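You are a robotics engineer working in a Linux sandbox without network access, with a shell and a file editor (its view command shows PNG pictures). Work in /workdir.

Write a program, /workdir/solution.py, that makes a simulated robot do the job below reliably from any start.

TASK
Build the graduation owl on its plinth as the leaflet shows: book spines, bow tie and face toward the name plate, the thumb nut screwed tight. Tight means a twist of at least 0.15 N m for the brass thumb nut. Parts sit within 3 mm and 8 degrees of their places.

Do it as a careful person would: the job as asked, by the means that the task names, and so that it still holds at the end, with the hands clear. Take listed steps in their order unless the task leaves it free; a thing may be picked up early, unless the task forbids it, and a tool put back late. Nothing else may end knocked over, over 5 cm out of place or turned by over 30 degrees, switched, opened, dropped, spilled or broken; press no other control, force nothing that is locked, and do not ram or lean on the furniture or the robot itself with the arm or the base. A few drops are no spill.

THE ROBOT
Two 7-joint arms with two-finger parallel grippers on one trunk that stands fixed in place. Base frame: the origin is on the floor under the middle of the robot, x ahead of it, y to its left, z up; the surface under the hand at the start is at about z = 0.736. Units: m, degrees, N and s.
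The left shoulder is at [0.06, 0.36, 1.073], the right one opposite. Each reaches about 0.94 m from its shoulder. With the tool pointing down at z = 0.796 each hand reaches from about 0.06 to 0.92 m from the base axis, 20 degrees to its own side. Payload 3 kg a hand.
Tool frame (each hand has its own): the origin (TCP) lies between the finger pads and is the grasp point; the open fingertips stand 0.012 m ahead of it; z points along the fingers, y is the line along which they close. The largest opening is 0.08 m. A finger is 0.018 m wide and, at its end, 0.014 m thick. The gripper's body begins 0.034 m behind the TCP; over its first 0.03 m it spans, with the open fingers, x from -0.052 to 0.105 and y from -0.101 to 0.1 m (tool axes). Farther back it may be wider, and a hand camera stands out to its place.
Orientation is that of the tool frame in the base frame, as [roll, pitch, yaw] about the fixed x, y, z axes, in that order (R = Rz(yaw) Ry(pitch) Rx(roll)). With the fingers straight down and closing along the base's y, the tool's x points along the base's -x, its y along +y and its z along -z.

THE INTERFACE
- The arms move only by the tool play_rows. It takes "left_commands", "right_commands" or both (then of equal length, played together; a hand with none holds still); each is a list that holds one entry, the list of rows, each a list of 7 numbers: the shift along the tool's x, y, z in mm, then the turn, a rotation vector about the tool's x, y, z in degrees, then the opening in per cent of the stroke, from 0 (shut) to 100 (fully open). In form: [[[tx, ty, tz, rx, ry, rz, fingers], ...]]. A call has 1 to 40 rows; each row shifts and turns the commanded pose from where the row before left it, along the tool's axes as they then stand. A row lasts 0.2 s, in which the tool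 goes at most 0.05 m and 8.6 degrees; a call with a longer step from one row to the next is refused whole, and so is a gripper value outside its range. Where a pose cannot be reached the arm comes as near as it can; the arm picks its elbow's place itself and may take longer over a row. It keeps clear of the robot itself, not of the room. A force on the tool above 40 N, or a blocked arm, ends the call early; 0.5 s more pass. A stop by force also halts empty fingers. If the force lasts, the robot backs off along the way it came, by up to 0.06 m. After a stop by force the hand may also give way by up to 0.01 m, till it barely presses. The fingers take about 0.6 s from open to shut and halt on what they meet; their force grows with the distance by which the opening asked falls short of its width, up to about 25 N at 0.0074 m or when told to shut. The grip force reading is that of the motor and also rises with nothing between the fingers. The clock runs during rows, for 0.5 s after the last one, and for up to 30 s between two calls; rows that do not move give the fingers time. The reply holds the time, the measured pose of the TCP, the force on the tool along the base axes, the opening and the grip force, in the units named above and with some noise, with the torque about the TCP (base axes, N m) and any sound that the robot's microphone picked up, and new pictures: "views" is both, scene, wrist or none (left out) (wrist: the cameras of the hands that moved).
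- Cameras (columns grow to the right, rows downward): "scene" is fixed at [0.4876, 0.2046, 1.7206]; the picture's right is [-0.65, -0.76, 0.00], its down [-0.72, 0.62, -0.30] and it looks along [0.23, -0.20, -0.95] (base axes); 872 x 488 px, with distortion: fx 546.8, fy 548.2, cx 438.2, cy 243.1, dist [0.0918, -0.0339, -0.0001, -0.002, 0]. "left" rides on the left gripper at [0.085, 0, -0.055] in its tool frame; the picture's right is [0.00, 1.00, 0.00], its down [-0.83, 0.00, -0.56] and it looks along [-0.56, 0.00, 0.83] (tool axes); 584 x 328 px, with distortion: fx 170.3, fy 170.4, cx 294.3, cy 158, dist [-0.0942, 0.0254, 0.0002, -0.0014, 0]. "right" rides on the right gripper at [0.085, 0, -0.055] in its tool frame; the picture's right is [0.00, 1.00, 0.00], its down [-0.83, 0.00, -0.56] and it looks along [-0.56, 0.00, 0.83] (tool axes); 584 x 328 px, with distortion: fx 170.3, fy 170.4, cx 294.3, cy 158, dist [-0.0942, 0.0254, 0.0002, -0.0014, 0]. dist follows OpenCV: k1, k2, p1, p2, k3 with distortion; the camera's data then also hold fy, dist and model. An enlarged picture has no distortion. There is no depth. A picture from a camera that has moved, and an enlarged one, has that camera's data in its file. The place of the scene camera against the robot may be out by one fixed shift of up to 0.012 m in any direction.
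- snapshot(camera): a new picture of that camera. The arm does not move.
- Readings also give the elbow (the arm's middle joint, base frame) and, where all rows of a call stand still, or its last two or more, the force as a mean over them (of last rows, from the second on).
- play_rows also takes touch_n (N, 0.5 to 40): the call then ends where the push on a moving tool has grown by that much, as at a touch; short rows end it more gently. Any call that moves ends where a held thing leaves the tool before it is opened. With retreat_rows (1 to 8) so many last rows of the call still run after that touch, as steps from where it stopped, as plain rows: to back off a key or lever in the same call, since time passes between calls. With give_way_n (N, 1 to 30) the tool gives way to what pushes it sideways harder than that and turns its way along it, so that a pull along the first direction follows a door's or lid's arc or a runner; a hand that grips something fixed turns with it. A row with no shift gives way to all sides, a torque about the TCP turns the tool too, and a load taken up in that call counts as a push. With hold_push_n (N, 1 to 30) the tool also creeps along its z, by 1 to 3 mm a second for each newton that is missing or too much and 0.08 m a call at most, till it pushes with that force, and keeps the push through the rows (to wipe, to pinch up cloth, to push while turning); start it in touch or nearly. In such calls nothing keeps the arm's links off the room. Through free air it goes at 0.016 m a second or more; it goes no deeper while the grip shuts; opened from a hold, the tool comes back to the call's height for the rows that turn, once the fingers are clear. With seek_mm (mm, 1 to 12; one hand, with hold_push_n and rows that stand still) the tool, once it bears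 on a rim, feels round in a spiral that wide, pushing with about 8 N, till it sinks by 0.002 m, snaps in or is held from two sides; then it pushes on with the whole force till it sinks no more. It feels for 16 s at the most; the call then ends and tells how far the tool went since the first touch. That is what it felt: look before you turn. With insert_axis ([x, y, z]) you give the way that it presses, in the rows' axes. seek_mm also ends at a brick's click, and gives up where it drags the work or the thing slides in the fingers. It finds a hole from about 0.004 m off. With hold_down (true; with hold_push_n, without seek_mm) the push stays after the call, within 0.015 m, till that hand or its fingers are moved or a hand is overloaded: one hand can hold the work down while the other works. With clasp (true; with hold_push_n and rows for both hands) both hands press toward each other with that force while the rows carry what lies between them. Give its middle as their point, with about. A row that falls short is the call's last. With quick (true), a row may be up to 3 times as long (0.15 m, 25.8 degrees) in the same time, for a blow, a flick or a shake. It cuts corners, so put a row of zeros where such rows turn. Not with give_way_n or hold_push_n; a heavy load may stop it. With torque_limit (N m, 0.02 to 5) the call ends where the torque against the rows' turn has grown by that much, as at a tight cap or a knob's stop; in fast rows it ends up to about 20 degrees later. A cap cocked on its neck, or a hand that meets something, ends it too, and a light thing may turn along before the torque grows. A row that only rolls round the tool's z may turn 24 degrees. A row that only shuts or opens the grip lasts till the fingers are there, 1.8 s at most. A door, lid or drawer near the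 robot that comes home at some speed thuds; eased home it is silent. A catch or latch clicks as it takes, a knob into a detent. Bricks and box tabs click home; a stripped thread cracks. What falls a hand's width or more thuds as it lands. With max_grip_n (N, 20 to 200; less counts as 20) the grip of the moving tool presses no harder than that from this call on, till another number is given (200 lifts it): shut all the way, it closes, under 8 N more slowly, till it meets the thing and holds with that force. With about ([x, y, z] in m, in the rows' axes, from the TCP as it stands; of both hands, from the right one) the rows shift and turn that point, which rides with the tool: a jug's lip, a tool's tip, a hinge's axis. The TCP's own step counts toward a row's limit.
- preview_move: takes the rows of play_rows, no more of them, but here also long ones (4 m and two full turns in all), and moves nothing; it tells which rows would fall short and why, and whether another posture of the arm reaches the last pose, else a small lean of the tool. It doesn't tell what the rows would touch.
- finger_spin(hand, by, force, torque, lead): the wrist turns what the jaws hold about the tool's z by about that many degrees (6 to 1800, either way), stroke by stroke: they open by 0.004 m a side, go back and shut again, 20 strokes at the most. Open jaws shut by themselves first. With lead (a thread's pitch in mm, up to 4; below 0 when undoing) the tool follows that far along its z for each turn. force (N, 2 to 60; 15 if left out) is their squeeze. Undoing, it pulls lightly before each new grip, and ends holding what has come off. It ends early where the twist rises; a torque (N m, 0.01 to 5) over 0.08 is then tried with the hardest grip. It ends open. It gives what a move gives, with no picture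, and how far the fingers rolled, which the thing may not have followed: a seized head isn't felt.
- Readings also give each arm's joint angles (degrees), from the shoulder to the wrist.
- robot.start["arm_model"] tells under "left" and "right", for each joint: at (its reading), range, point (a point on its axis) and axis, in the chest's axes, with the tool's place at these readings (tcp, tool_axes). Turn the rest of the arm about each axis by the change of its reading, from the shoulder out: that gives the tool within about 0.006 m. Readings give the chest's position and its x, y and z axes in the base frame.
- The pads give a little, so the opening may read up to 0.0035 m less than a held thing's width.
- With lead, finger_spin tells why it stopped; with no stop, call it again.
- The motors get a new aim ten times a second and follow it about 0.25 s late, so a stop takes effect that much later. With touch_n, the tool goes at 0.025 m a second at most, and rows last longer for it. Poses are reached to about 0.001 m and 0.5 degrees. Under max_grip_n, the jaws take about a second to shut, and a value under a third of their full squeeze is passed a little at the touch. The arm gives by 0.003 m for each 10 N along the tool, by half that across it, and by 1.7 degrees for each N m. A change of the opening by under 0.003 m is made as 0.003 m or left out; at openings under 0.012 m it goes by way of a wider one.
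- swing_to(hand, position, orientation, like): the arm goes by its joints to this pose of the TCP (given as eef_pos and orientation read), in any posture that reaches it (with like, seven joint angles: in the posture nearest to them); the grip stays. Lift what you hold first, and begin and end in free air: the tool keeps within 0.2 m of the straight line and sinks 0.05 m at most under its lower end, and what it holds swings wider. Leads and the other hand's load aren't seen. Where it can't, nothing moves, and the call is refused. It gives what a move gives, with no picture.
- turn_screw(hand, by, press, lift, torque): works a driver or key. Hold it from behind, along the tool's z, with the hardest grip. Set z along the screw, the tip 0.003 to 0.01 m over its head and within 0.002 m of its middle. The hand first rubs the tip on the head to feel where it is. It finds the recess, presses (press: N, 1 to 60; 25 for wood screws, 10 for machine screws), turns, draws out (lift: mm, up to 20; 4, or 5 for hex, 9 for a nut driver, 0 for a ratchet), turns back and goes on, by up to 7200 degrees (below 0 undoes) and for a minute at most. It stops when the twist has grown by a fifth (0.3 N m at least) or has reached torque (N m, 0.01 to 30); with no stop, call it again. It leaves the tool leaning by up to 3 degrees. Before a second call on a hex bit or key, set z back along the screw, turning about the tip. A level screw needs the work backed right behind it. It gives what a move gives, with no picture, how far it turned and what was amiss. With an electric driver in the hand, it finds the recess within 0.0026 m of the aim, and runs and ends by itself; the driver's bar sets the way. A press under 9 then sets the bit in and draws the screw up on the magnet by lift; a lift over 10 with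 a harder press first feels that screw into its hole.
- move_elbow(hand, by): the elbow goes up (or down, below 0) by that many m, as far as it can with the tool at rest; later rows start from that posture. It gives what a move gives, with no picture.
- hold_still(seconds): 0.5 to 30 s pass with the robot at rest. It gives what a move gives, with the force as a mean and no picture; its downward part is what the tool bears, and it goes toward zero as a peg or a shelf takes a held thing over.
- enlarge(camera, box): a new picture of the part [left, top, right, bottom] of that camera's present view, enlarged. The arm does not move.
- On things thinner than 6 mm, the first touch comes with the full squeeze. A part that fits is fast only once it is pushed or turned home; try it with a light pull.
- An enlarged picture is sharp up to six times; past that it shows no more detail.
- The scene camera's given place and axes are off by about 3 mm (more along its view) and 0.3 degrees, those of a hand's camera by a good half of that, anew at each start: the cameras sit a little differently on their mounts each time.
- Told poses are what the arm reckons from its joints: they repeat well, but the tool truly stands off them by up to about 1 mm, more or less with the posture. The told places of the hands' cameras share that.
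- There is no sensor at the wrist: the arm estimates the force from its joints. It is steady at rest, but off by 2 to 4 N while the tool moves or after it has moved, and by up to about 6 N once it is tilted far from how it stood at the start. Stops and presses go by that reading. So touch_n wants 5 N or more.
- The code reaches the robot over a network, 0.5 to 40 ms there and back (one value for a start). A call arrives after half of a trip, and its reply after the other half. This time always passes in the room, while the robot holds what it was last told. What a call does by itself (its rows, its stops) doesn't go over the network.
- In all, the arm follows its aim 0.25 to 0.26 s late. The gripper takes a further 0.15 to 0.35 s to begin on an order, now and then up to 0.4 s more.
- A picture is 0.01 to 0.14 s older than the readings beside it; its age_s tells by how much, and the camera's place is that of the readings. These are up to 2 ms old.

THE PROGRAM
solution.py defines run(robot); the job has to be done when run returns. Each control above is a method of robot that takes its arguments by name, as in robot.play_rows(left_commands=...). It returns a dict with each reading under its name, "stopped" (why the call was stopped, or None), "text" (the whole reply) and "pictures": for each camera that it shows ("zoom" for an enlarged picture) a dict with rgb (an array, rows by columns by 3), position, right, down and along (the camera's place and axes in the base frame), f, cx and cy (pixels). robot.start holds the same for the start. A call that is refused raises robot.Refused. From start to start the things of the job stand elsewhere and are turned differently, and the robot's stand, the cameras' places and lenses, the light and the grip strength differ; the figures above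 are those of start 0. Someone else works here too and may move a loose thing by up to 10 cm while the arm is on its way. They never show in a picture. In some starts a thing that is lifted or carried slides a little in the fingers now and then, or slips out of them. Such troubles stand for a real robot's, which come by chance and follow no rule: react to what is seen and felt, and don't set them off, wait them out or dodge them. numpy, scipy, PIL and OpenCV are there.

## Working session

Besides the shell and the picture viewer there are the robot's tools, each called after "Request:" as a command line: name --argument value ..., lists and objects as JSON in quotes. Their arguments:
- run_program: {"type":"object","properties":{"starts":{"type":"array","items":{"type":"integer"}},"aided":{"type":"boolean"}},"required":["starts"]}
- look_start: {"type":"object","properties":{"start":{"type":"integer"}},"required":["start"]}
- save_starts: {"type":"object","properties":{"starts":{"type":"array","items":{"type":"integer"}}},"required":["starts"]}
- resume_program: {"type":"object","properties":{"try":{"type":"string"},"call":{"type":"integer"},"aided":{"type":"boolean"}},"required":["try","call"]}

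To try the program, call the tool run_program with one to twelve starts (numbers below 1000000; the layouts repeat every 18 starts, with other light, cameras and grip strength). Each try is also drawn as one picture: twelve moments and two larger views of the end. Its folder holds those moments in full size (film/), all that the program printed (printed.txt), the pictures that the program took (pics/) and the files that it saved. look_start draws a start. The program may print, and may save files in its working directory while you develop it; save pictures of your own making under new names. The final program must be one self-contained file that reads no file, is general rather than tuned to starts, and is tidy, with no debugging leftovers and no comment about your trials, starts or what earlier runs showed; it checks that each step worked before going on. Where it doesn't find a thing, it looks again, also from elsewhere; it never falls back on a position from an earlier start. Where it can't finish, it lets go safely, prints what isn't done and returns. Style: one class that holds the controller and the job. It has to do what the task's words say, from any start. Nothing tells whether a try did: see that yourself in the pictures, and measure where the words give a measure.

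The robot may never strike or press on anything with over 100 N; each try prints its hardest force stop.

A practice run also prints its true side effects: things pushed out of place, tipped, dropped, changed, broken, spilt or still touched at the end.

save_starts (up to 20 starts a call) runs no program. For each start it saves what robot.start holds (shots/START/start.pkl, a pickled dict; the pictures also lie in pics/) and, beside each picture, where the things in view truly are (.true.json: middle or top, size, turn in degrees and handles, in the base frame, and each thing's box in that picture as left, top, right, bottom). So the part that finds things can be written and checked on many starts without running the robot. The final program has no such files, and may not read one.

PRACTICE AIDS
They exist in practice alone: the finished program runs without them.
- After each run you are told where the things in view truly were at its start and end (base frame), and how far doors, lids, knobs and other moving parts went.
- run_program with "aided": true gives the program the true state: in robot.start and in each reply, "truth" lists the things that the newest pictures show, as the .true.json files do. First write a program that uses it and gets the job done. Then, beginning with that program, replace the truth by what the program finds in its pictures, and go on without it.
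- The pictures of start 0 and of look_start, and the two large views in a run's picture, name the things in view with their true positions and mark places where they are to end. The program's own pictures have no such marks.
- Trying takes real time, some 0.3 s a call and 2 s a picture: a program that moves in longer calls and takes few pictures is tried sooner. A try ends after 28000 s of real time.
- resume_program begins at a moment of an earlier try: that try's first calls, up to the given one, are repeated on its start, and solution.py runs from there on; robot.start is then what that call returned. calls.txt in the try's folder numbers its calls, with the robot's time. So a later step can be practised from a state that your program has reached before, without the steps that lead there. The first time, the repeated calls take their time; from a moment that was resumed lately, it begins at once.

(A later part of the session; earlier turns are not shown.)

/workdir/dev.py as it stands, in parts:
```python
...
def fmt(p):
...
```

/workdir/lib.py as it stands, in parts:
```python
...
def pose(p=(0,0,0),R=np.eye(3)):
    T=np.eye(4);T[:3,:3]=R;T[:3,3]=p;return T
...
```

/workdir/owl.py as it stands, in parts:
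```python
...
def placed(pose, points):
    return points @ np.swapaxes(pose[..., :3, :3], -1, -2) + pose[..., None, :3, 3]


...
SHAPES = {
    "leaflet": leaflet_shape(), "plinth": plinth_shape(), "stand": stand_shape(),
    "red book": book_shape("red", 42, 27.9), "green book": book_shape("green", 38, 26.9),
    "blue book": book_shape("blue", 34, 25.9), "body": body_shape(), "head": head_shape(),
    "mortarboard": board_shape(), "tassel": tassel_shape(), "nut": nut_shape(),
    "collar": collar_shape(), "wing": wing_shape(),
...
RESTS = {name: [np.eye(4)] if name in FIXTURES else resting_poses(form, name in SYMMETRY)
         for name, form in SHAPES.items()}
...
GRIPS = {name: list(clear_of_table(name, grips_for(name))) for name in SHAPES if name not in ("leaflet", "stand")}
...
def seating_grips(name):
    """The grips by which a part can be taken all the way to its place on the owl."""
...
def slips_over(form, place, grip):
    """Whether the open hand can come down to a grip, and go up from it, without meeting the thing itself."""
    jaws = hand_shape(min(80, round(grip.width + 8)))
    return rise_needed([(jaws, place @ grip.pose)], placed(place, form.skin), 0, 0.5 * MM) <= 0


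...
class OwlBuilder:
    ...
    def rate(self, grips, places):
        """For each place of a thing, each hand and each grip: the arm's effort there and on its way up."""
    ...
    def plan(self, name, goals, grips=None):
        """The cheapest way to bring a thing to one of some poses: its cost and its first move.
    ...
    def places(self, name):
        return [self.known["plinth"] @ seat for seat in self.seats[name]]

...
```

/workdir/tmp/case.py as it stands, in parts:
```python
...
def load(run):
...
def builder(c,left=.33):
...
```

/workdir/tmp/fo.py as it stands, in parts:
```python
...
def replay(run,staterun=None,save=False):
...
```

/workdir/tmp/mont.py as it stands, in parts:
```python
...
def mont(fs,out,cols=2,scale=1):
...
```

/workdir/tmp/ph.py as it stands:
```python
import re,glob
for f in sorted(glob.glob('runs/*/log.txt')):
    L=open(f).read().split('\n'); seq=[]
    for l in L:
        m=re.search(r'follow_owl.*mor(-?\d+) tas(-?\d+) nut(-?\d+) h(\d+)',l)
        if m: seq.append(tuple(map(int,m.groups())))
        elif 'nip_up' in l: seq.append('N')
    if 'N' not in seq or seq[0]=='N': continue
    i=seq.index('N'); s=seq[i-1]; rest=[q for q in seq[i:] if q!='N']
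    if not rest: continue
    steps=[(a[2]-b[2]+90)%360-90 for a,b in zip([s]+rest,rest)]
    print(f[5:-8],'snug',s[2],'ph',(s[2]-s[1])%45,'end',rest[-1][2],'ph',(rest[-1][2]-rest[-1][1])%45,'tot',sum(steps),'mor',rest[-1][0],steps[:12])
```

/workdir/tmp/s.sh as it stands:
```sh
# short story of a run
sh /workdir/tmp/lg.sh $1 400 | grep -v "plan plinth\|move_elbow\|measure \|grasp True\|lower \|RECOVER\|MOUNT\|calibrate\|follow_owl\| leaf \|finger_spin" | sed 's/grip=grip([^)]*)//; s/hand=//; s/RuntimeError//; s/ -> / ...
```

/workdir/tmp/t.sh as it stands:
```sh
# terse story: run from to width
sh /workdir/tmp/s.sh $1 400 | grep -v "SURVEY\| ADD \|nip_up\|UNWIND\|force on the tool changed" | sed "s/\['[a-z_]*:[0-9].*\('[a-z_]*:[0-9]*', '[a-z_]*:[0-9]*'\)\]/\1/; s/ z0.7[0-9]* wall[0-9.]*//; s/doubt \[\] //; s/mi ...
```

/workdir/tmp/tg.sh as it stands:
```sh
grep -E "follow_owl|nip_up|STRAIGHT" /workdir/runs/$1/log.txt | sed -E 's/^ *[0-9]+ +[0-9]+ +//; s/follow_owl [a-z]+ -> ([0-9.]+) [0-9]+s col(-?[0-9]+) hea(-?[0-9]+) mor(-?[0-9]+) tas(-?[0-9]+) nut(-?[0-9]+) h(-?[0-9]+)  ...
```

Request:
run_program --starts '[3040,4014,4015,4016,4017,4018]' --aided true

```text
start 3040: the program ran to its end; ended at 2255 s after 1366 calls; force stops 0; side effects: none; picture: runs/059_start3040/film.png
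truly, at the start (base frame, m): owl plinth middle [0.797, 0.07, 0.831], turned 178.0 degrees; red wooden book middle [0.708, 0.214, 0.741], turned -149.0 degrees; green wooden book middle [0.68, 0.341, 0.741], turned -164.0 degrees; blue wooden book middle [0.832, 0.236, 0.741], turned -79.0 degrees; owl body middle [0.917, 0.347, 0.759], turned -100.0 degrees; owl wing middle [0.901, 0.047, 0.756], turned 3.0 degrees; owl wing middle [0.683, -0.182, 0.756], turned 70.0 degrees; bow tie collar middle [0.614, -0.21, 0.739], turned -171.0 degrees; owl head middle [0.845, -0.086, 0.753], turned 163.0 degrees; mortarboard middle [0.855, -0.206, 0.741], turned -19.0 degrees; gold tassel middle [0.74, -0.076, 0.769], turned -127.0 degrees; brass thumb nut middle [0.675, 0.059, 0.74], turned 40.0 degrees; crayon box middle [0.584, -0.299, 0.746], turned -99.0 degrees; raisin box middle [0.574, -0.393, 0.746], turned -96.0 degrees; wing stand middle [0.713, -0.054, 0.762], turned -127.0 degrees; gift tray middle [0.8, -0.418, 0.748], turned -96.0 degrees
truly, at the end (base frame, m): owl plinth middle [0.743, 0.205, 0.831], turned -46.0 degrees; red wooden book middle [0.743, 0.204, 0.755], turned -46.0 degrees; green wooden book middle [0.743, 0.205, 0.771], turned -46.0 degrees; blue wooden book middle [0.743, 0.205, 0.787], turned -46.0 degrees; owl body middle [0.743, 0.205, 0.821], turned -47.0 degrees; owl wing middle [0.726, 0.222, 0.826], turned 134.0 degrees; owl wing middle [0.76, 0.187, 0.826], turned -47.0 degrees; bow tie collar middle [0.738, 0.2, 0.852], turned 133.0 degrees; owl head middle [0.741, 0.203, 0.878], turned -48.0 degrees; mortarboard middle [0.743, 0.205, 0.906], turned -48.0 degrees; gold tassel middle [0.751, 0.186, 0.904], turned -66.0 degrees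; brass thumb nut middle [0.743, 0.205, 0.928], turned -110.0 degrees; raisin box middle [0.574, -0.393, 0.746], turned -96.0 degrees; sticker box middle [0.563, -0.488, 0.746], turned -93.0 degrees; crayon box middle [0.584, -0.299, 0.746], turned -99.0 degrees
Trouble: the wing has slipped out of the hand.
Trouble: the fingers did not close on the second wing as they should.
Trouble: the left hand has no free way.
Trouble: the collar has slipped out of the hand.
Trouble: the nut has slipped out of the hand.
Trouble: the nut has slipped out of the hand.
Trouble: the nut has slipped out of the hand.
The owl is built and its nut is tight.

start 4014: the program ran to its end; ended at 536 s after 569 calls; force stops 0; side effects: none; picture: runs/059_start4014/film.png
truly, at the start (base frame, m): owl plinth middle [0.622, 0.128, 0.842], turned -21.0 degrees; red wooden book middle [0.65, 0.334, 0.752], turned -7.0 degrees; green wooden book middle [0.62, 0.43, 0.752], turned 68.0 degrees; blue wooden book middle [0.794, 0.216, 0.752], turned 156.0 degrees; owl body middle [0.749, 0.319, 0.77], turned 13.0 degrees; owl wing middle [0.836, -0.153, 0.767], turned 24.0 degrees; owl wing middle [0.809, -0.086, 0.767], turned -113.0 degrees; bow tie collar middle [0.615, -0.148, 0.75], turned -14.0 degrees; owl head middle [0.813, 0.086, 0.764], turned -18.0 degrees; mortarboard middle [0.845, -0.052, 0.752], turned -77.0 degrees; gold tassel middle [0.661, -0.033, 0.78], turned -113.0 degrees; brass thumb nut middle [0.734, 0.11, 0.751], turned -4.0 degrees; crayon box middle [0.578, -0.231, 0.757], turned -97.0 degrees; raisin box middle [0.571, -0.326, 0.757], turned -94.0 degrees; wing stand middle [0.629, -0.019, 0.773], turned -113.0 degrees; sticker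 box middle [0.564, -0.421, 0.757], turned -91.0 degrees
truly, at the end (base frame, m): owl plinth middle [0.622, 0.128, 0.842], turned -21.0 degrees; red wooden book middle [0.95, 0.413, 0.752], turned 51.0 degrees; green wooden book middle [0.62, 0.43, 0.752], turned 68.0 degrees; blue wooden book middle [0.794, 0.216, 0.752], turned 156.0 degrees; owl body middle [0.749, 0.319, 0.77], turned 13.0 degrees; owl wing middle [0.836, -0.153, 0.767], turned 24.0 degrees; owl wing middle [0.809, -0.086, 0.767], turned -113.0 degrees; bow tie collar middle [0.615, -0.148, 0.75], turned -14.0 degrees; owl head middle [0.813, 0.086, 0.764], turned -18.0 degrees; mortarboard middle [0.845, -0.052, 0.752], turned -77.0 degrees; gold tassel middle [0.661, -0.033, 0.78], turned -113.0 degrees; brass thumb nut middle [0.734, 0.11, 0.751], turned -4.0 degrees; sticker box middle [0.564, -0.421, 0.757], turned -91.0 degrees; raisin box middle [0.571, -0.326, 0.757], turned -94.0 degrees; crayon box middle [0.578, -0.231, 0.757], turned -97.0 degrees
Trouble: the red book has slipped out of the hand.
Trouble: no grip is free on the red book.
Trouble: no grip is free on the red book.
Trouble: no grip is free on the red book.
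Trouble: no grip is free on the red book.
Trouble: no grip is free on the red book.
Trouble: no grip is free on the red book.
Trouble: no grip is free on the red book.
Trouble: no grip is free on the red book.
Trouble: no grip is free on the red book.
Trouble: no grip is free on the red book.
Trouble: no grip is free on the red book.
Not done: red book, green book, blue book, body, wing, second wing, collar, head, mortarboard, tassel, nut.

start 4015: the program ran to its end; ended at 1587 s after 835 calls; force stops 0; side effects: none; picture: runs/059_start4015/film.png
truly, at the start (base frame, m): owl plinth middle [0.763, -0.004, 0.848], turned -94.0 degrees; red wooden book middle [0.643, 0.145, 0.757], turned -93.0 degrees; green wooden book middle [0.63, 0.04, 0.757], turned -137.0 degrees; blue wooden book middle [0.732, 0.127, 0.757], turned 101.0 degrees; owl body middle [0.822, 0.158, 0.775], turned -12.0 degrees; owl wing middle [0.845, -0.07, 0.773], turned 77.0 degrees; owl wing middle [0.689, 0.209, 0.773], turned 39.0 degrees; bow tie collar middle [0.629, -0.238, 0.755], turned -156.0 degrees; owl head middle [0.847, 0.25, 0.769], turned 83.0 degrees; mortarboard middle [0.811, -0.125, 0.757], turned -105.0 degrees; gold tassel middle [0.652, -0.115, 0.785], turned -122.0 degrees; brass thumb nut middle [0.841, 0.081, 0.757], turned -54.0 degrees; wing stand middle [0.622, -0.096, 0.778], turned -122.0 degrees; crayon box middle [0.569, -0.372, 0.762], turned -97.0 degrees; raisin box middle [0.562, -0.467, 0.762], turned -94.0 degrees
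truly, at the end (base frame, m): owl plinth middle [0.741, -0.034, 0.848], turned -64.0 degrees; red wooden book middle [0.741, -0.034, 0.771], turned -65.0 degrees; green wooden book middle [0.741, -0.034, 0.787], turned -64.0 degrees; blue wooden book middle [0.74, -0.034, 0.803], turned -64.0 degrees; owl body middle [0.741, -0.035, 0.837], turned -63.0 degrees; owl wing middle [0.752, -0.057, 0.843], turned -63.0 degrees; owl wing middle [0.73, -0.012, 0.843], turned 117.0 degrees; bow tie collar middle [0.734, -0.038, 0.869], turned -65.0 degrees; owl head middle [0.738, -0.036, 0.895], turned -66.0 degrees; mortarboard middle [0.741, -0.035, 0.923], turned -156.0 degrees; gold tassel middle [0.744, -0.055, 0.921], turned -81.0 degrees; brass thumb nut middle [0.741, -0.034, 0.944], turned -107.0 degrees; crayon box middle [0.569, -0.372, 0.762], turned -97.0 degrees; raisin box middle [0.562, -0.467, 0.762], turned -94.0 degrees; sticker box middle [0.556, -0.561, 0.762], turned -91.0 degrees
Trouble: the green book has slipped out of the hand.
Trouble: the collar is not where it was.
Trouble: the tassel does not go onto the plinth.
The owl is built and its nut is tight.

start 4016: the program ran to its end; ended at 1315 s after 651 calls; force stops 0; side effects: none; picture: runs/059_start4016/film.png
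truly, at the start (base frame, m): owl plinth middle [0.776, 0.243, 0.83], turned 93.0 degrees; red wooden book middle [0.66, 0.286, 0.74], turned 133.0 degrees; green wooden book middle [0.883, 0.474, 0.74], turned 125.0 degrees; blue wooden book middle [0.64, 0.146, 0.74], turned 166.0 degrees; owl body middle [0.645, 0.415, 0.758], turned -173.0 degrees; owl wing middle [0.634, -0.069, 0.755], turned 151.0 degrees; owl wing middle [0.856, 0.266, 0.755], turned 139.0 degrees; bow tie collar middle [0.772, 0.11, 0.738], turned -43.0 degrees; owl head middle [0.743, 0.417, 0.752], turned 99.0 degrees; mortarboard middle [0.797, -0.052, 0.74], turned 114.0 degrees; gold tassel middle [0.675, 0.045, 0.768], turned -80.0 degrees; brass thumb nut middle [0.841, 0.114, 0.739], turned 67.0 degrees; crayon box middle [0.63, -0.215, 0.745], turned -87.0 degrees; wing stand middle [0.64, 0.04, 0.761], turned -80.0 degrees; raisin box middle [0.641, -0.309, 0.745], turned -84.0 degrees; sticker box middle [0.651, -0.404, 0.745], turned -81.0 degrees
truly, at the end (base frame, m): owl plinth middle [0.596, 0.147, 0.83], turned 155.0 degrees; red wooden book middle [0.596, 0.148, 0.754], turned 155.0 degrees; green wooden book middle [0.595, 0.148, 0.77], turned 155.0 degrees; blue wooden book middle [0.595, 0.148, 0.786], turned 154.0 degrees; owl body middle [0.595, 0.147, 0.82], turned 153.0 degrees; owl wing middle [0.573, 0.158, 0.825], turned 153.0 degrees; owl wing middle [0.618, 0.136, 0.825], turned -27.0 degrees; bow tie collar middle [0.599, 0.154, 0.852], turned 154.0 degrees; owl head middle [0.597, 0.15, 0.877], turned 154.0 degrees; mortarboard middle [0.595, 0.147, 0.905], turned -26.0 degrees; gold tassel middle [0.581, 0.161, 0.903], turned 137.0 degrees; brass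 thumb nut middle [0.596, 0.147, 0.927], turned 22.0 degrees; raisin box middle [0.641, -0.309, 0.745], turned -84.0 degrees; sticker box middle [0.651, -0.404, 0.745], turned -81.0 degrees; crayon box middle [0.63, -0.215, 0.745], turned -87.0 degrees
Trouble: the mortarboard has slipped out of the hand.
Trouble: the left hand did not get there (stopped in row 1 (left hand): the force on the tool changed by as much as was asked; the commanded pose now lies on the row's line, as far along as the tool got).
The owl is built and its nut is tight.

start 4017: the program ran to its end; ended at 1458 s after 712 calls; force stops 0; side effects: none; picture: runs/059_start4017/film.png
truly, at the start (base frame, m): owl plinth middle [0.798, 0.076, 0.84], turned -137.0 degrees; red wooden book middle [0.566, 0.146, 0.749], turned 162.0 degrees; green wooden book middle [0.612, 0.325, 0.749], turned 8.0 degrees; blue wooden book middle [0.688, 0.214, 0.749], turned -164.0 degrees; owl body middle [0.813, 0.243, 0.767], turned 137.0 degrees; owl wing middle [0.558, -0.056, 0.749], turned -78.0 degrees; owl wing middle [0.533, -0.157, 0.765], turned 30.0 degrees; bow tie collar middle [0.577, 0.027, 0.747], turned -171.0 degrees; owl head middle [0.672, 0.117, 0.761], turned -174.0 degrees; mortarboard middle [0.777, -0.091, 0.749], turned -20.0 degrees; gold tassel middle [0.688, -0.086, 0.777], turned -78.0 degrees; brass thumb nut middle [0.555, -0.11, 0.749], turned -78.0 degrees; wing stand middle [0.654, -0.093, 0.77], turned -78.0 degrees; crayon box middle [0.584, -0.342, 0.754], turned -90.0 degrees; raisin box middle [0.588, -0.436, 0.754], turned -87.0 degrees
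truly, at the end (base frame, m): owl plinth middle [0.734, 0.217, 0.84], turned -154.0 degrees; red wooden book middle [0.734, 0.217, 0.763], turned -154.0 degrees; green wooden book middle [0.734, 0.217, 0.779], turned -154.0 degrees; blue wooden book middle [0.734, 0.217, 0.795], turned -154.0 degrees; owl body middle [0.734, 0.217, 0.829], turned -154.0 degrees; owl wing middle [0.756, 0.228, 0.835], turned 26.0 degrees; owl wing middle [0.712, 0.206, 0.835], turned -154.0 degrees; bow tie collar middle [0.731, 0.224, 0.861], turned -155.0 degrees; owl head middle [0.733, 0.219, 0.887], turned -157.0 degrees; mortarboard middle [0.734, 0.217, 0.915], turned -157.0 degrees; gold tassel middle [0.713, 0.214, 0.913], turned -174.0 degrees; brass thumb nut middle [0.734, 0.217, 0.936], turned 77.0 degrees; crayon box middle [0.584, -0.342, 0.754], turned -90.0 degrees; raisin box middle [0.588, -0.436, 0.754], turned -87.0 degrees; sticker box middle [0.592, -0.531, 0.754], turned -84.0 degrees
Trouble: the red book is not where it was.
The owl is built and its nut is tight.

start 4018: the program ran to its end; ended at 2543 s after 1727 calls; force stops 0; side effects: none; picture: runs/059_start4018/film.png
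truly, at the start (base frame, m): owl plinth middle [0.764, 0.04, 0.835], turned -80.0 degrees; red wooden book middle [0.605, 0.215, 0.745], turned -106.0 degrees; green wooden book middle [0.7, 0.327, 0.745], turned 124.0 degrees; blue wooden book middle [0.722, 0.203, 0.745], turned -75.0 degrees; owl body middle [0.818, 0.237, 0.763], turned -149.0 degrees; owl wing middle [0.572, 0.023, 0.76], turned 84.0 degrees; owl wing middle [0.664, 0.111, 0.76], turned 168.0 degrees; bow tie collar middle [0.86, -0.059, 0.743], turned -166.0 degrees; owl head middle [0.817, 0.15, 0.757], turned 2.0 degrees; mortarboard middle [0.807, -0.171, 0.745], turned -42.0 degrees; gold tassel middle [0.698, -0.129, 0.773], turned -106.0 degrees; brass thumb nut middle [0.851, 0.045, 0.744], turned 152.0 degrees; wing stand middle [0.665, -0.119, 0.766], turned -106.0 degrees; crayon box middle [0.62, -0.343, 0.75], turned -89.0 degrees
truly, at the end (base frame, m): owl plinth middle [0.775, 0.269, 0.835], turned -46.0 degrees; red wooden book middle [0.775, 0.269, 0.759], turned -46.0 degrees; green wooden book middle [0.775, 0.269, 0.774], turned -46.0 degrees; blue wooden book middle [0.775, 0.269, 0.79], turned -47.0 degrees; owl body middle [0.775, 0.269, 0.824], turned -47.0 degrees; owl wing middle [0.758, 0.287, 0.83], turned 133.0 degrees; owl wing middle [0.792, 0.251, 0.83], turned -48.0 degrees; bow tie collar middle [0.769, 0.264, 0.856], turned -49.0 degrees; owl head middle [0.773, 0.267, 0.882], turned -51.0 degrees; mortarboard middle [0.775, 0.269, 0.91], turned -51.0 degrees; gold tassel middle [0.782, 0.249, 0.908], turned -70.0 degrees; brass thumb nut middle [0.775, 0.269, 0.932], turned 104.0 degrees; crayon box middle [0.62, -0.343, 0.75], turned -89.0 degrees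; raisin box middle [0.627, -0.438, 0.75], turned -86.0 degrees; sticker box middle [0.634, -0.533, 0.75], turned -83.0 degrees
Trouble: the green book has slipped out of the hand.
Trouble: the second wing has slipped out of the hand.
Trouble: the second wing has slipped out of the hand.
Trouble: the collar is not where it was.
Trouble: the collar has slipped out of the hand.
Trouble: the mortarboard has slipped out of the hand.
Trouble: the mortarboard has turned in the hand.
Trouble: the mortarboard has slipped out of the hand.
Trouble: the mortarboard has slipped out of the hand.
Trouble: the tassel has slipped out of the hand.
Trouble: the fingers did not close on the tassel as they should.
Trouble: the tassel has slipped out of the hand.
Trouble: the fingers did not close on the tassel as they should.
Trouble: the fingers did not close on the tassel as they should.
The owl is built and its nut is tight.
```

```bash
cd /workdir && export OMP_NUM_THREADS=1; sh tmp/t.sh 059_start4014 0 170 170 | head -24; grep -c INJECT runs/059*/log.txt; cd tmp; python3 ph.py | tail -6
```

```text
50 identify 22s #1 q1.17
55 examine red book #2 q1.67 (649.9,334.9,743.8 y-7.5 t0.0) err[-0.1 0.9 -0.2 y-0 T0]
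55 plan red book cost=0.00 left  L
55 plan green book cost=0.00 left  L
55 plan blue book cost=0.00 left  L
55 plan body cost=0.00 left  L
55 BRING_IN_REACH done [41, 20, 19, 23, 34, 20, 21, 23, 36, 36, 33]
55 plan red book cost=14.98 left  -
66 plan red book cost=15.98 left  -
66 PUT_DOWN (725.0,417.5,743.9 y60.0 t0.0)
74 plan red book cost=3.15 left  L
85 plan red book cost=0.61 left  L
95 INJECT DROP red book (622.9,128.8,957.4 y-20.9 t0.2)
96 !! play_rows ['heard: thud'] 
98 RAISED ('the red book has slipped out of the hand') 'reach:1193', 'follow:1187'
139 identify 2s doubt ['red book'] #12 q1.01
144 examine red book #13 q1.54 (950.2,413.5,743.9 y-128.9 t0.0) err[0.2 0.5 -0.1 y-180 T180]
144 plan red book cost=inf
144 CLEAR_WAY .. red book ..
144 plan red book cost=inf
144 plan red book cost=inf
144 plan nut cost=0.00 left  L
144 BRING_IN_REACH done [157, 144, 144, 144, 144, 144, 144, 144, 144, 144, 144]
144 plan red book cost=inf
runs/059_start3040/log.txt:2
runs/059_start4014/log.txt:1
runs/059_start4015/log.txt:0
runs/059_start4016/log.txt:0
runs/059_start4017/log.txt:0
runs/059_start4018/log.txt:3
```

```bash
cd /workdir && sh tmp/tg.sh 059_start4018 | tail -22 | cut -c1-130; sh tmp/t.sh 059_start4018 900 1620 150 | grep -v "plan \|PUT_DOWN\|identify\|!!" | head -60
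```

```text
o0,t-16(-17),n99,h102 o2,t-17(-17),n-4,h101 o0,t-19(-17),n-91,h99 o2,t-19(-19),n179,h98 o7,t-19(-19),n97,h97 o1,t-20(-19),n54,h97 

914 SHIFT_TO plinth ..
930 BRING_IN_REACH done [147, 27, 27, 147, 27, 27, 158, 27, 27, 147, 147]
954 CLEAR_WAY .. tassel ..
954 BRING_IN_REACH done [157, 144, 144, 144, 144, 144, 144, 144, 144, 144, 144]
954 FISH_OUT tassel
965 grasp False #144 q1.06 moved [-0.3 -0.3 -0.1 -0.4 1.5 -2.2] (736.4,-2.7,761.1 y-31.8 t27.4) err[-3.0 -1.1 0.0 y-8 T28] op19.2
965 SET_ASIDE
1018 examine tassel #146 q1.50 (648.1,0.3,740.2 y55.3 t28.8) err[-0.5 0.3 -1.3 y0 T29]
1031 RAISED ('the tassel has slipped out of the hand') 'reach:1193', 'follow:1187'
1077 examine tassel #151 q1.15 (670.2,7.0,746.6 y8.4 t90.0) err[-0.8 -0.1 -0.5 y0 T91]
1077 FISH_OUT tassel
1088 grasp False #154 q1.74 moved [1.8 0.6 -1.6 5.6 1.9 -5.7] (670.6,8.9,768.8 y16.1 t91.7) err[-0.3 1.2 1.4 y0 T91] op61.0
1088 SET_ASIDE
1142 examine tassel #156 q1.26 (693.1,65.0,746.6 y-155.9 t90.0) err[0.3 0.5 -0.5 y0 T91]
1142 FISH_OUT tassel
1154 SET_ASIDE
1156 follow FAILED left (658.7,174.9,772.4 y89.7 t113.8) aim (659.0,175.2,770.7 y90.0 t114.0)  [-2.2, -1.0, 3.6]
1206 examine tassel #161 q1.43 (667.5,175.5,740.8 y-171.4 t28.1) err[-0.5 0.1 -0.9 y1 T29]
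1206 CLEAR_WAY .. tassel ..
1206 BRING_IN_REACH done [158, 144, 144, 144, 144, 144, 144, 144, 144, 144, 144]
1206 FISH_OUT tassel
1213 follow FAILED left (645.5,172.8,761.2 y89.4 t169.6) aim  [-2.9, -1.1, 14.9]
1215 RAISED ('the fingers did not close on the tassel as they should') ['fish_out:2098', 'pick:1762']
1217 RAISED ('the tassel has slipped out of the hand') 'set_jaws:1200', 'follow:1187'
1264 examine tassel #165 q1.40 (675.6,181.8,740.6 y-159.3 t28.3) err[0.4 0.5 -1.0 y1 T29]
1264 CLEAR_WAY .. tassel ..
1264 BRING_IN_REACH done [158, 144, 144, 144, 144, 144, 144, 144, 144, 144, 144]
1264 FISH_OUT tassel
1272 RAISED ('the fingers did not close on the tassel as they should') ['fish_out:2098', 'pick:1762']
1273 SET_ASIDE
1275 follow FAILED left (659.3,18.2,762.0 y-120.4 t155.8) aim (659.5,17.5,755.5 y-120.0 t156.0)  [0.5, 0.3, 0.2]
1326 examine tassel #169 q1.45 (668.7,29.4,740.6 y-114.8 t28.4) err[0.3 -0.6 -1.1 y-1 T29]
1326 CLEAR_WAY .. tassel ..
1326 BRING_IN_REACH done [157, 144, 144, 144, 144, 144, 144, 144, 144, 144, 144]
1326 FISH_OUT tassel
1337 SET_ASIDE
1339 follow FAILED right (658.9,17.0,753.7 y-179.9 t168.0) aim (658.9,17.6,752.8 y-180.0 t168.0)  [0.8, -0.5, 1.3]
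1387 examine tassel #174 q1.55 (662.0,-5.9,740.0 y95.0 t28.2) err[0.0 0.1 -1.7 y-1 T29]
1387 FISH_OUT tassel
1401 grasp False #177 q1.68 moved [7.2 0.6 0.9 -2.8 1.3 6.1] (654.3,-7.4,762.2 y87.9 t28.1) err[-1.1 -0.5 0.6 y-0 T28] op65.9
1401 SET_ASIDE
1403 follow FAILED left (667.4,17.7,752.4 y-179.9 t168.0) aim (667.3,17.9,752.0 y-180.0 t168.0)  [1.3, -0.3, 0.2]
1452 examine tassel #179 q1.57 (653.4,-4.4,740.4 y77.9 t28.6) err[-0.9 -0.3 -1.1 y-0 T29]
1452 FISH_OUT tassel
1461 RAISED ('the fingers did not close on the tassel as they should') ['fish_out:2098', 'pick:1762']
1462 SET_ASIDE
1512 examine tassel #183 q1.46 (681.0,95.8,741.0 y115.5 t28.4) err[-0.7 -0.3 -0.5 y-1 T29]
1552 grasp False #194 q1.53 moved [0.7 -0.2 -1.4 -0.1 0.1 -0.] (852.2,46.1,757.4 y12.2 t0.2) err[0.2 0.1 0.8 y-5 T0] op24.3
1556 follow FAILED left (736.2,77.3,754.5 y-0.4 t145.0) aim (736.2,77.3,753.1 y-0.1 t144.9)  [-2.1, -0.9, 1.8]
1580 follow FAILED left (774.0,267.6,944.5 y29.6 t179.0) aim (774.0,267.4,944.3 y29.9 t179.0)  [0.1, 0.2, 0.6]
1580 TIGHTEN left
```

```bash
cd /workdir/tmp && export OMP_NUM_THREADS=1; cat > q9.py <<'E'
from ex1 import *
from dev import fmt
np.set_printoptions(precision=2)
print([r[2].round(3).tolist() for r in RESTS['tassel']])
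print(len(GRIPS['tassel']),len(seating_grips('tassel')))
for g in seating_grips('tassel'):
    if abs(g.pose[1,1])>.99: print(g.pose[:3,2],g.pose[1,1],g.pose[:3,3]*1e3,g.cost,end='; ')
print()
D=pickle.load(open('/workdir/runs/059_start4018/cases.pkl','rb'))
for c in D['cases']:
    if c['kind']=='examine' and c['name']=='tassel':
        b=builder(c);P=b.known['tassel'];G=GRIPS['tassel'];R=b.rate(G,[P])[0];ok=np.flatnonzero(np.isfinite(R))
        so=[k for k in ok if slips_over(SHAPES['tassel'],P,G[k%len(G)])]
        print(c['k'],fmt(P),P[2,:3],round((placed(P,SHAPES['tassel'].corners)[:,2].min()-b.table.z)*1e3,1),len(ok),len(so),fmt(b.plan('tassel',[P]).cost),fmt(b.plan('tassel',b.places('tassel')).cost))
E
python3 q9.py
```

```text
[[0.0, 0.0, 1.0, 0.026], [-0.105, -0.994, 0.0, 0.01], [-0.105, 0.994, 0.0, 0.01], [-0.013, 0.002, -1.0, 0.006], [-0.12, -0.566, -0.815, 0.011], [-0.12, 0.566, -0.815, 0.011], [0.448, 0.059, 0.892, 0.005], [0.397, -0.397, 0.828, 0.006]]
142 2

146 (648.1,0.3,740.2 y55.3 t28.8) [0.45 0.18 0.88] -1.1 16 15 1.31 12.23
151 (670.2,7.0,746.6 y8.4 t90.0) [-0.1   0.99 -0.  ] 0.0 0 0 inf inf
156 (693.1,65.0,746.6 y-155.9 t90.0) [-0.1   0.99 -0.  ] 0.0 0 0 inf inf
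161 (667.5,175.5,740.8 y-171.4 t28.1) [ 0.44 -0.18  0.88] -0.6 0 0 inf inf
165 (675.6,181.8,740.6 y-159.3 t28.3) [ 0.44 -0.18  0.88] -0.6 0 0 inf inf
169 (668.7,29.4,740.6 y-114.8 t28.4) [ 0.44 -0.18  0.88] -0.7 0 0 inf inf
174 (662.0,-5.9,740.0 y95.0 t28.2) [ 0.43 -0.19  0.88] -1.4 0 0 inf inf
179 (653.4,-4.4,740.4 y77.9 t28.6) [ 0.45 -0.17  0.88] -0.9 0 0 inf inf
183 (681.0,95.8,741.0 y115.5 t28.4) [0.44 0.18 0.88] -0.2 16 16 1.22 6.93
```

```bash
cd /workdir && for r in "059_start4015 does.not.go 16" "059_start4016 did.not.get 7" "059_start3040 no.free.way 7" "059_start3040 did.not.close 5"; do set -- $r; echo "== $1"; grep -v "plan " runs/$1/log.txt | grep -B$3 "RAISED.*$2" | sed 's/moved \[[^]]*\]//' | cut -c1-165; done
```

```text
== 059_start4015
 526  805   grasp True #110 q1.54  (720.0,-67.0,966.6 y-31.8 t1.3) err[1.7 0.2 1.4 y0 T0] op20.1
 528  808   grasp True #111 q1.63  (739.1,-35.5,956.4 y-32.0 t0.6) err[1.7 0.3 1.4 y0 T1] op20.1
 530  811   lower 1.32 -> 1.82 4s
 531  811   grasp False #112 q1.60  (738.9,-37.1,933.6 y-34.6 t8.2) err[1.1 0.4 0.7 y0 T8] op19.7
 538  819   measure plinth #113 q1.54 (737.4,-36.2,749.2 y-14.4 t0.2)  err[-0.4 0.3 -0.3 y1 T0]
 539  819   grasp True #114 q1.63  (686.4,-65.7,966.4 y-31.8 t0.5) err[1.0 0.4 0.2 y0 T1] op19.7
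 541  822   grasp True #115 q1.65  (738.3,-36.0,955.5 y-31.3 t0.6) err[2.0 0.1 0.5 y1 T1] op19.7
 543  825   lower 2.90 -> 2.46 4s
 544  825   grasp False #116 q1.60  (737.9,-37.1,933.4 y-32.5 t2.7) err[0.8 0.5 0.4 y1 T3] op19.7
 551  832   measure plinth #117 q1.59 (737.5,-36.3,749.0 y-14.4 t0.1)  err[-0.5 0.2 -0.5 y1 T0]
 552  832   grasp True #118 q1.63  (685.8,-66.3,966.8 y-31.6 t0.1) err[0.5 0.7 -0.1 y0 T1] op19.7
 554  836   !! move_elbow ['right hand out of reach, approached as far as the arm can: row 1'] [11.0, 53.4, 23.6, 54.3, -11.0, 81.4, -130.6]
 556  838   grasp True #119 q1.64  (737.6,-36.3,955.4 y-31.2 t0.3) err[0.4 1.0 0.4 y1 T0] op19.7
 558  840    !! play_rows ["stopped in row 1 (right hand): the force on the tool changed by as much as was asked; the commanded pose now lies on the row's line, as f
 558  840    follow FAILED right (741.3,-37.9,956.2 y-20.2 t169.7) aim (741.3,-37.8,945.9 y-20.3 t169.8) [10.5, 53.5, 23.8, 55.8, -11.0, 79.8, -130.9] [0.1, 1.6, -0.
 558  840   lower 3.35 -> 13.61 2s
 559  842   RAISED RuntimeError('the tassel does not go onto the plinth') ['mount:1963', 'insert:1819']
== 059_start4016
 467  698   lower 6 -> 6.97 2s
 467  698   TIGHTEN left
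 468  774    !! finger_spin ['fingers rolled: 380.0', 'strokes: 10'] [11.6, 15.5, 10.2, 119.1, -3.9, 45.9, 21.3]
 470  774    follow_owl left -> 177.76 3s col0 hea0 mor0 tas-17 nut76 h102 T28 err[11.9 5.5 0.6 y-168 T0] (602.1,147.0,939.7 y177.2 t179.9)
 474  781    follow_owl left -> 87.63 4s col0 hea0 mor0 tas-17 nut76 h102 T28 err[12.5 5.0 0.6 y105 T0] (629.5,169.4,969.5 y-138.4 t179.7)
 476  788    !! play_rows ["stopped in row 1 (left hand): the force on the tool changed by as much as was asked; the commanded pose now lies on the row's line, as fa
 476  788    follow FAILED left (612.2,152.4,952.0 y133.6 t179.8) aim (611.9,152.2,936.6 y133.8 t180.0) [6.3, 15.7, 14.8, 116.9, -5.2, 48.1, -22.2] [-1.1, 0.0, 0.9]
 476  788    RAISED RuntimeError("the left hand did not get there (stopped in row 1 (left hand): the force on the tool changed by as much as was asked; the commanded
== 059_start3040
 487  706  measure second wing #71 q1.31 (670.7,185.3,735.2 y99.0 t65.4)  err[0.2 0.3 -0.3 y6 T67]
 493  714  grasp True #72 q1.10  (670.7,184.9,755.9 y92.7 t66.5) err[0.3 -0.1 -0.0 y-0 T67] op34.7
 493  714  MOUNT (719.4,256.3,803.3 y150.0 t0.0)
 495  719   UNWIND left
 499  728   measure body #73 q1.21 (747.5,241.2,794.3 y-30.0 t0.0)  err[-0.6 0.1 -0.7 y-0 T0]
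 500  728   grasp True #74 q1.38  (792.8,298.7,873.4 y150.8 t0.5) err[-0.1 0.2 -0.3 y1 T1] op34.7
 500  728   UNWIND left
 502  733   RAISED RuntimeError('the left hand has no free way') ['mount:1959', 'insert:1807', 'hover:1775', 'travel:1275']
== 059_start3040
 334  501      grasp True #56 q1.47  (672.1,320.6,746.8 y-0.4 t0.3) err[-0.5 -0.2 -0.7 y-0 T0] op9.9
 336  504      lower 0 -> 0.59 2s
 338  507  FISH_OUT second wing
 341  516   measure second wing #57 q1.37 (907.8,47.1,732.7 y3.1 t0.4)  err[0.2 -0.4 0.1 y0 T0]
 344  520   measure second wing #58 q1.39 (907.8,47.3,732.8 y3.1 t0.4)  err[0.1 -0.2 0.2 y0 T0]
 347  525   RAISED RuntimeError('the fingers did not close on the second wing as they should') ['fish_out:2098', 'pick:1762']
```

```bash
cd /workdir/tmp && cat fo.py; sed -n 469,471p ../runs/059_start4016/calls.txt; grep -c "enlarge\|snapshot" <(head -470 ../runs/059_start4016/calls.txt); ls ../runs/059_start4016/pics | sed -n 1,8p
```

```text
from case import *
import json,re,sys
def replay(run,staterun=None,save=False):
    b=restored(staterun or run,-1);d=f'/workdir/runs/{run}'
    rows=[l for l in open(d+'/log.txt') if 'follow_owl' in l and '->' in l];h=re.search(r'follow_owl (\w+)',rows[0]).group(1)
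    calls=[l.split() for l in open(d+'/calls.txt') if l[0].isdigit()]
    off=int(calls[-1][0])-int(open(d+'/log.txt').readlines()[-1].split()[0])
    files=sorted(glob.glob(d+'/pics/*.json'),key=lambda f:int(f.split('/')[-1].split('_')[0]));files=[f for f in files if '.true' not in f]
    pc=[int(c[0]) for c in calls if c[-1] in('snapshot','enlarge')];F=dict(zip(pc[::-1],files[::-1]))
    P=lambda f:pic(dict(json.load(open(f)),file=f[:-4]+'png'))
    b.owl=owl_shape(b.built);b.known['nut']=b.known['plinth']@OWL['nut'];a=b.arms[h];out=[];ims=[]
    for l in rows:
        n=int(l.split()[0])+off;w,z=P(F[n-1]),P(F[n])
        cam=np.eye(4);cam[:3]=np.transpose([w[k] for k in ("right","down","along","position")]);tool=cam@inv(a.mount)
        mk=lambda p,pal:make_view(p,tool[:3,:3]@a.offset,[(fingers_shape(34),tool)],a.tint,pal)
        V=[mk(panorama(w),PALETTE),mk(dict(z,rgb=unclipped(z['rgb'])),GLARE)]
        b.overview=lambda *x,**k:V[0];b.zoom=lambda *x,**k:V[1];t=time.time()
        o=b.follow_owl(h);T=int(re.search(r'tas(-?\d+)',l).group(1));M=int(re.search(r'mor(-?\d+)',l).group(1))
        out.append(f"o{o:.0f}:{rotvec(b.built['tassel'])[2]-T:.1f}")
        if save: ims+=[draw(v,[(b.owl,b.known['plinth']),(SHAPES['tassel'],b.known['tassel'])]) for v in V]
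    print(run,' '.join(out),f'{time.time()-t:.1f}s',flush=True);return ims
if __name__=='__main__':
    ims=replay('041_start1009','037_start1009',True)
    mont([cv2.resize(i,(584,300)) for k in(2,3,10) for i in ims[2*k:2*k+2]],'m.jpg',2)
    if len(sys.argv)>1:
        for s in (1008,1009,1010,1014,1015): replay(f'037_start{s}')
469 773.8 s snapshot
470 773.8 s enlarge
471 778.6 s play_rows
227
000_left.json
000_left.png
000_right.json
000_right.png
000_scene.json
000_scene.png
005_left.json
005_left.png
```

```bash
cd /workdir/tmp && export OMP_NUM_THREADS=1; sed -i 's/^def replay(run,staterun=None,save=False):/def replay(run,staterun=None,save=False,most=99):/; s/    for l in rows:/    for l in rows[:most]:/' fo.py; cat > q10.py <<'E'
from fo import *
ims=replay('059_start4016',None,True,1)
mont([cv2.resize(i,(584,300)) for i in ims],'m.jpg',2)
E
python3 q10.py
```

```text
059_start4016 o177:39.3 2.2s
```

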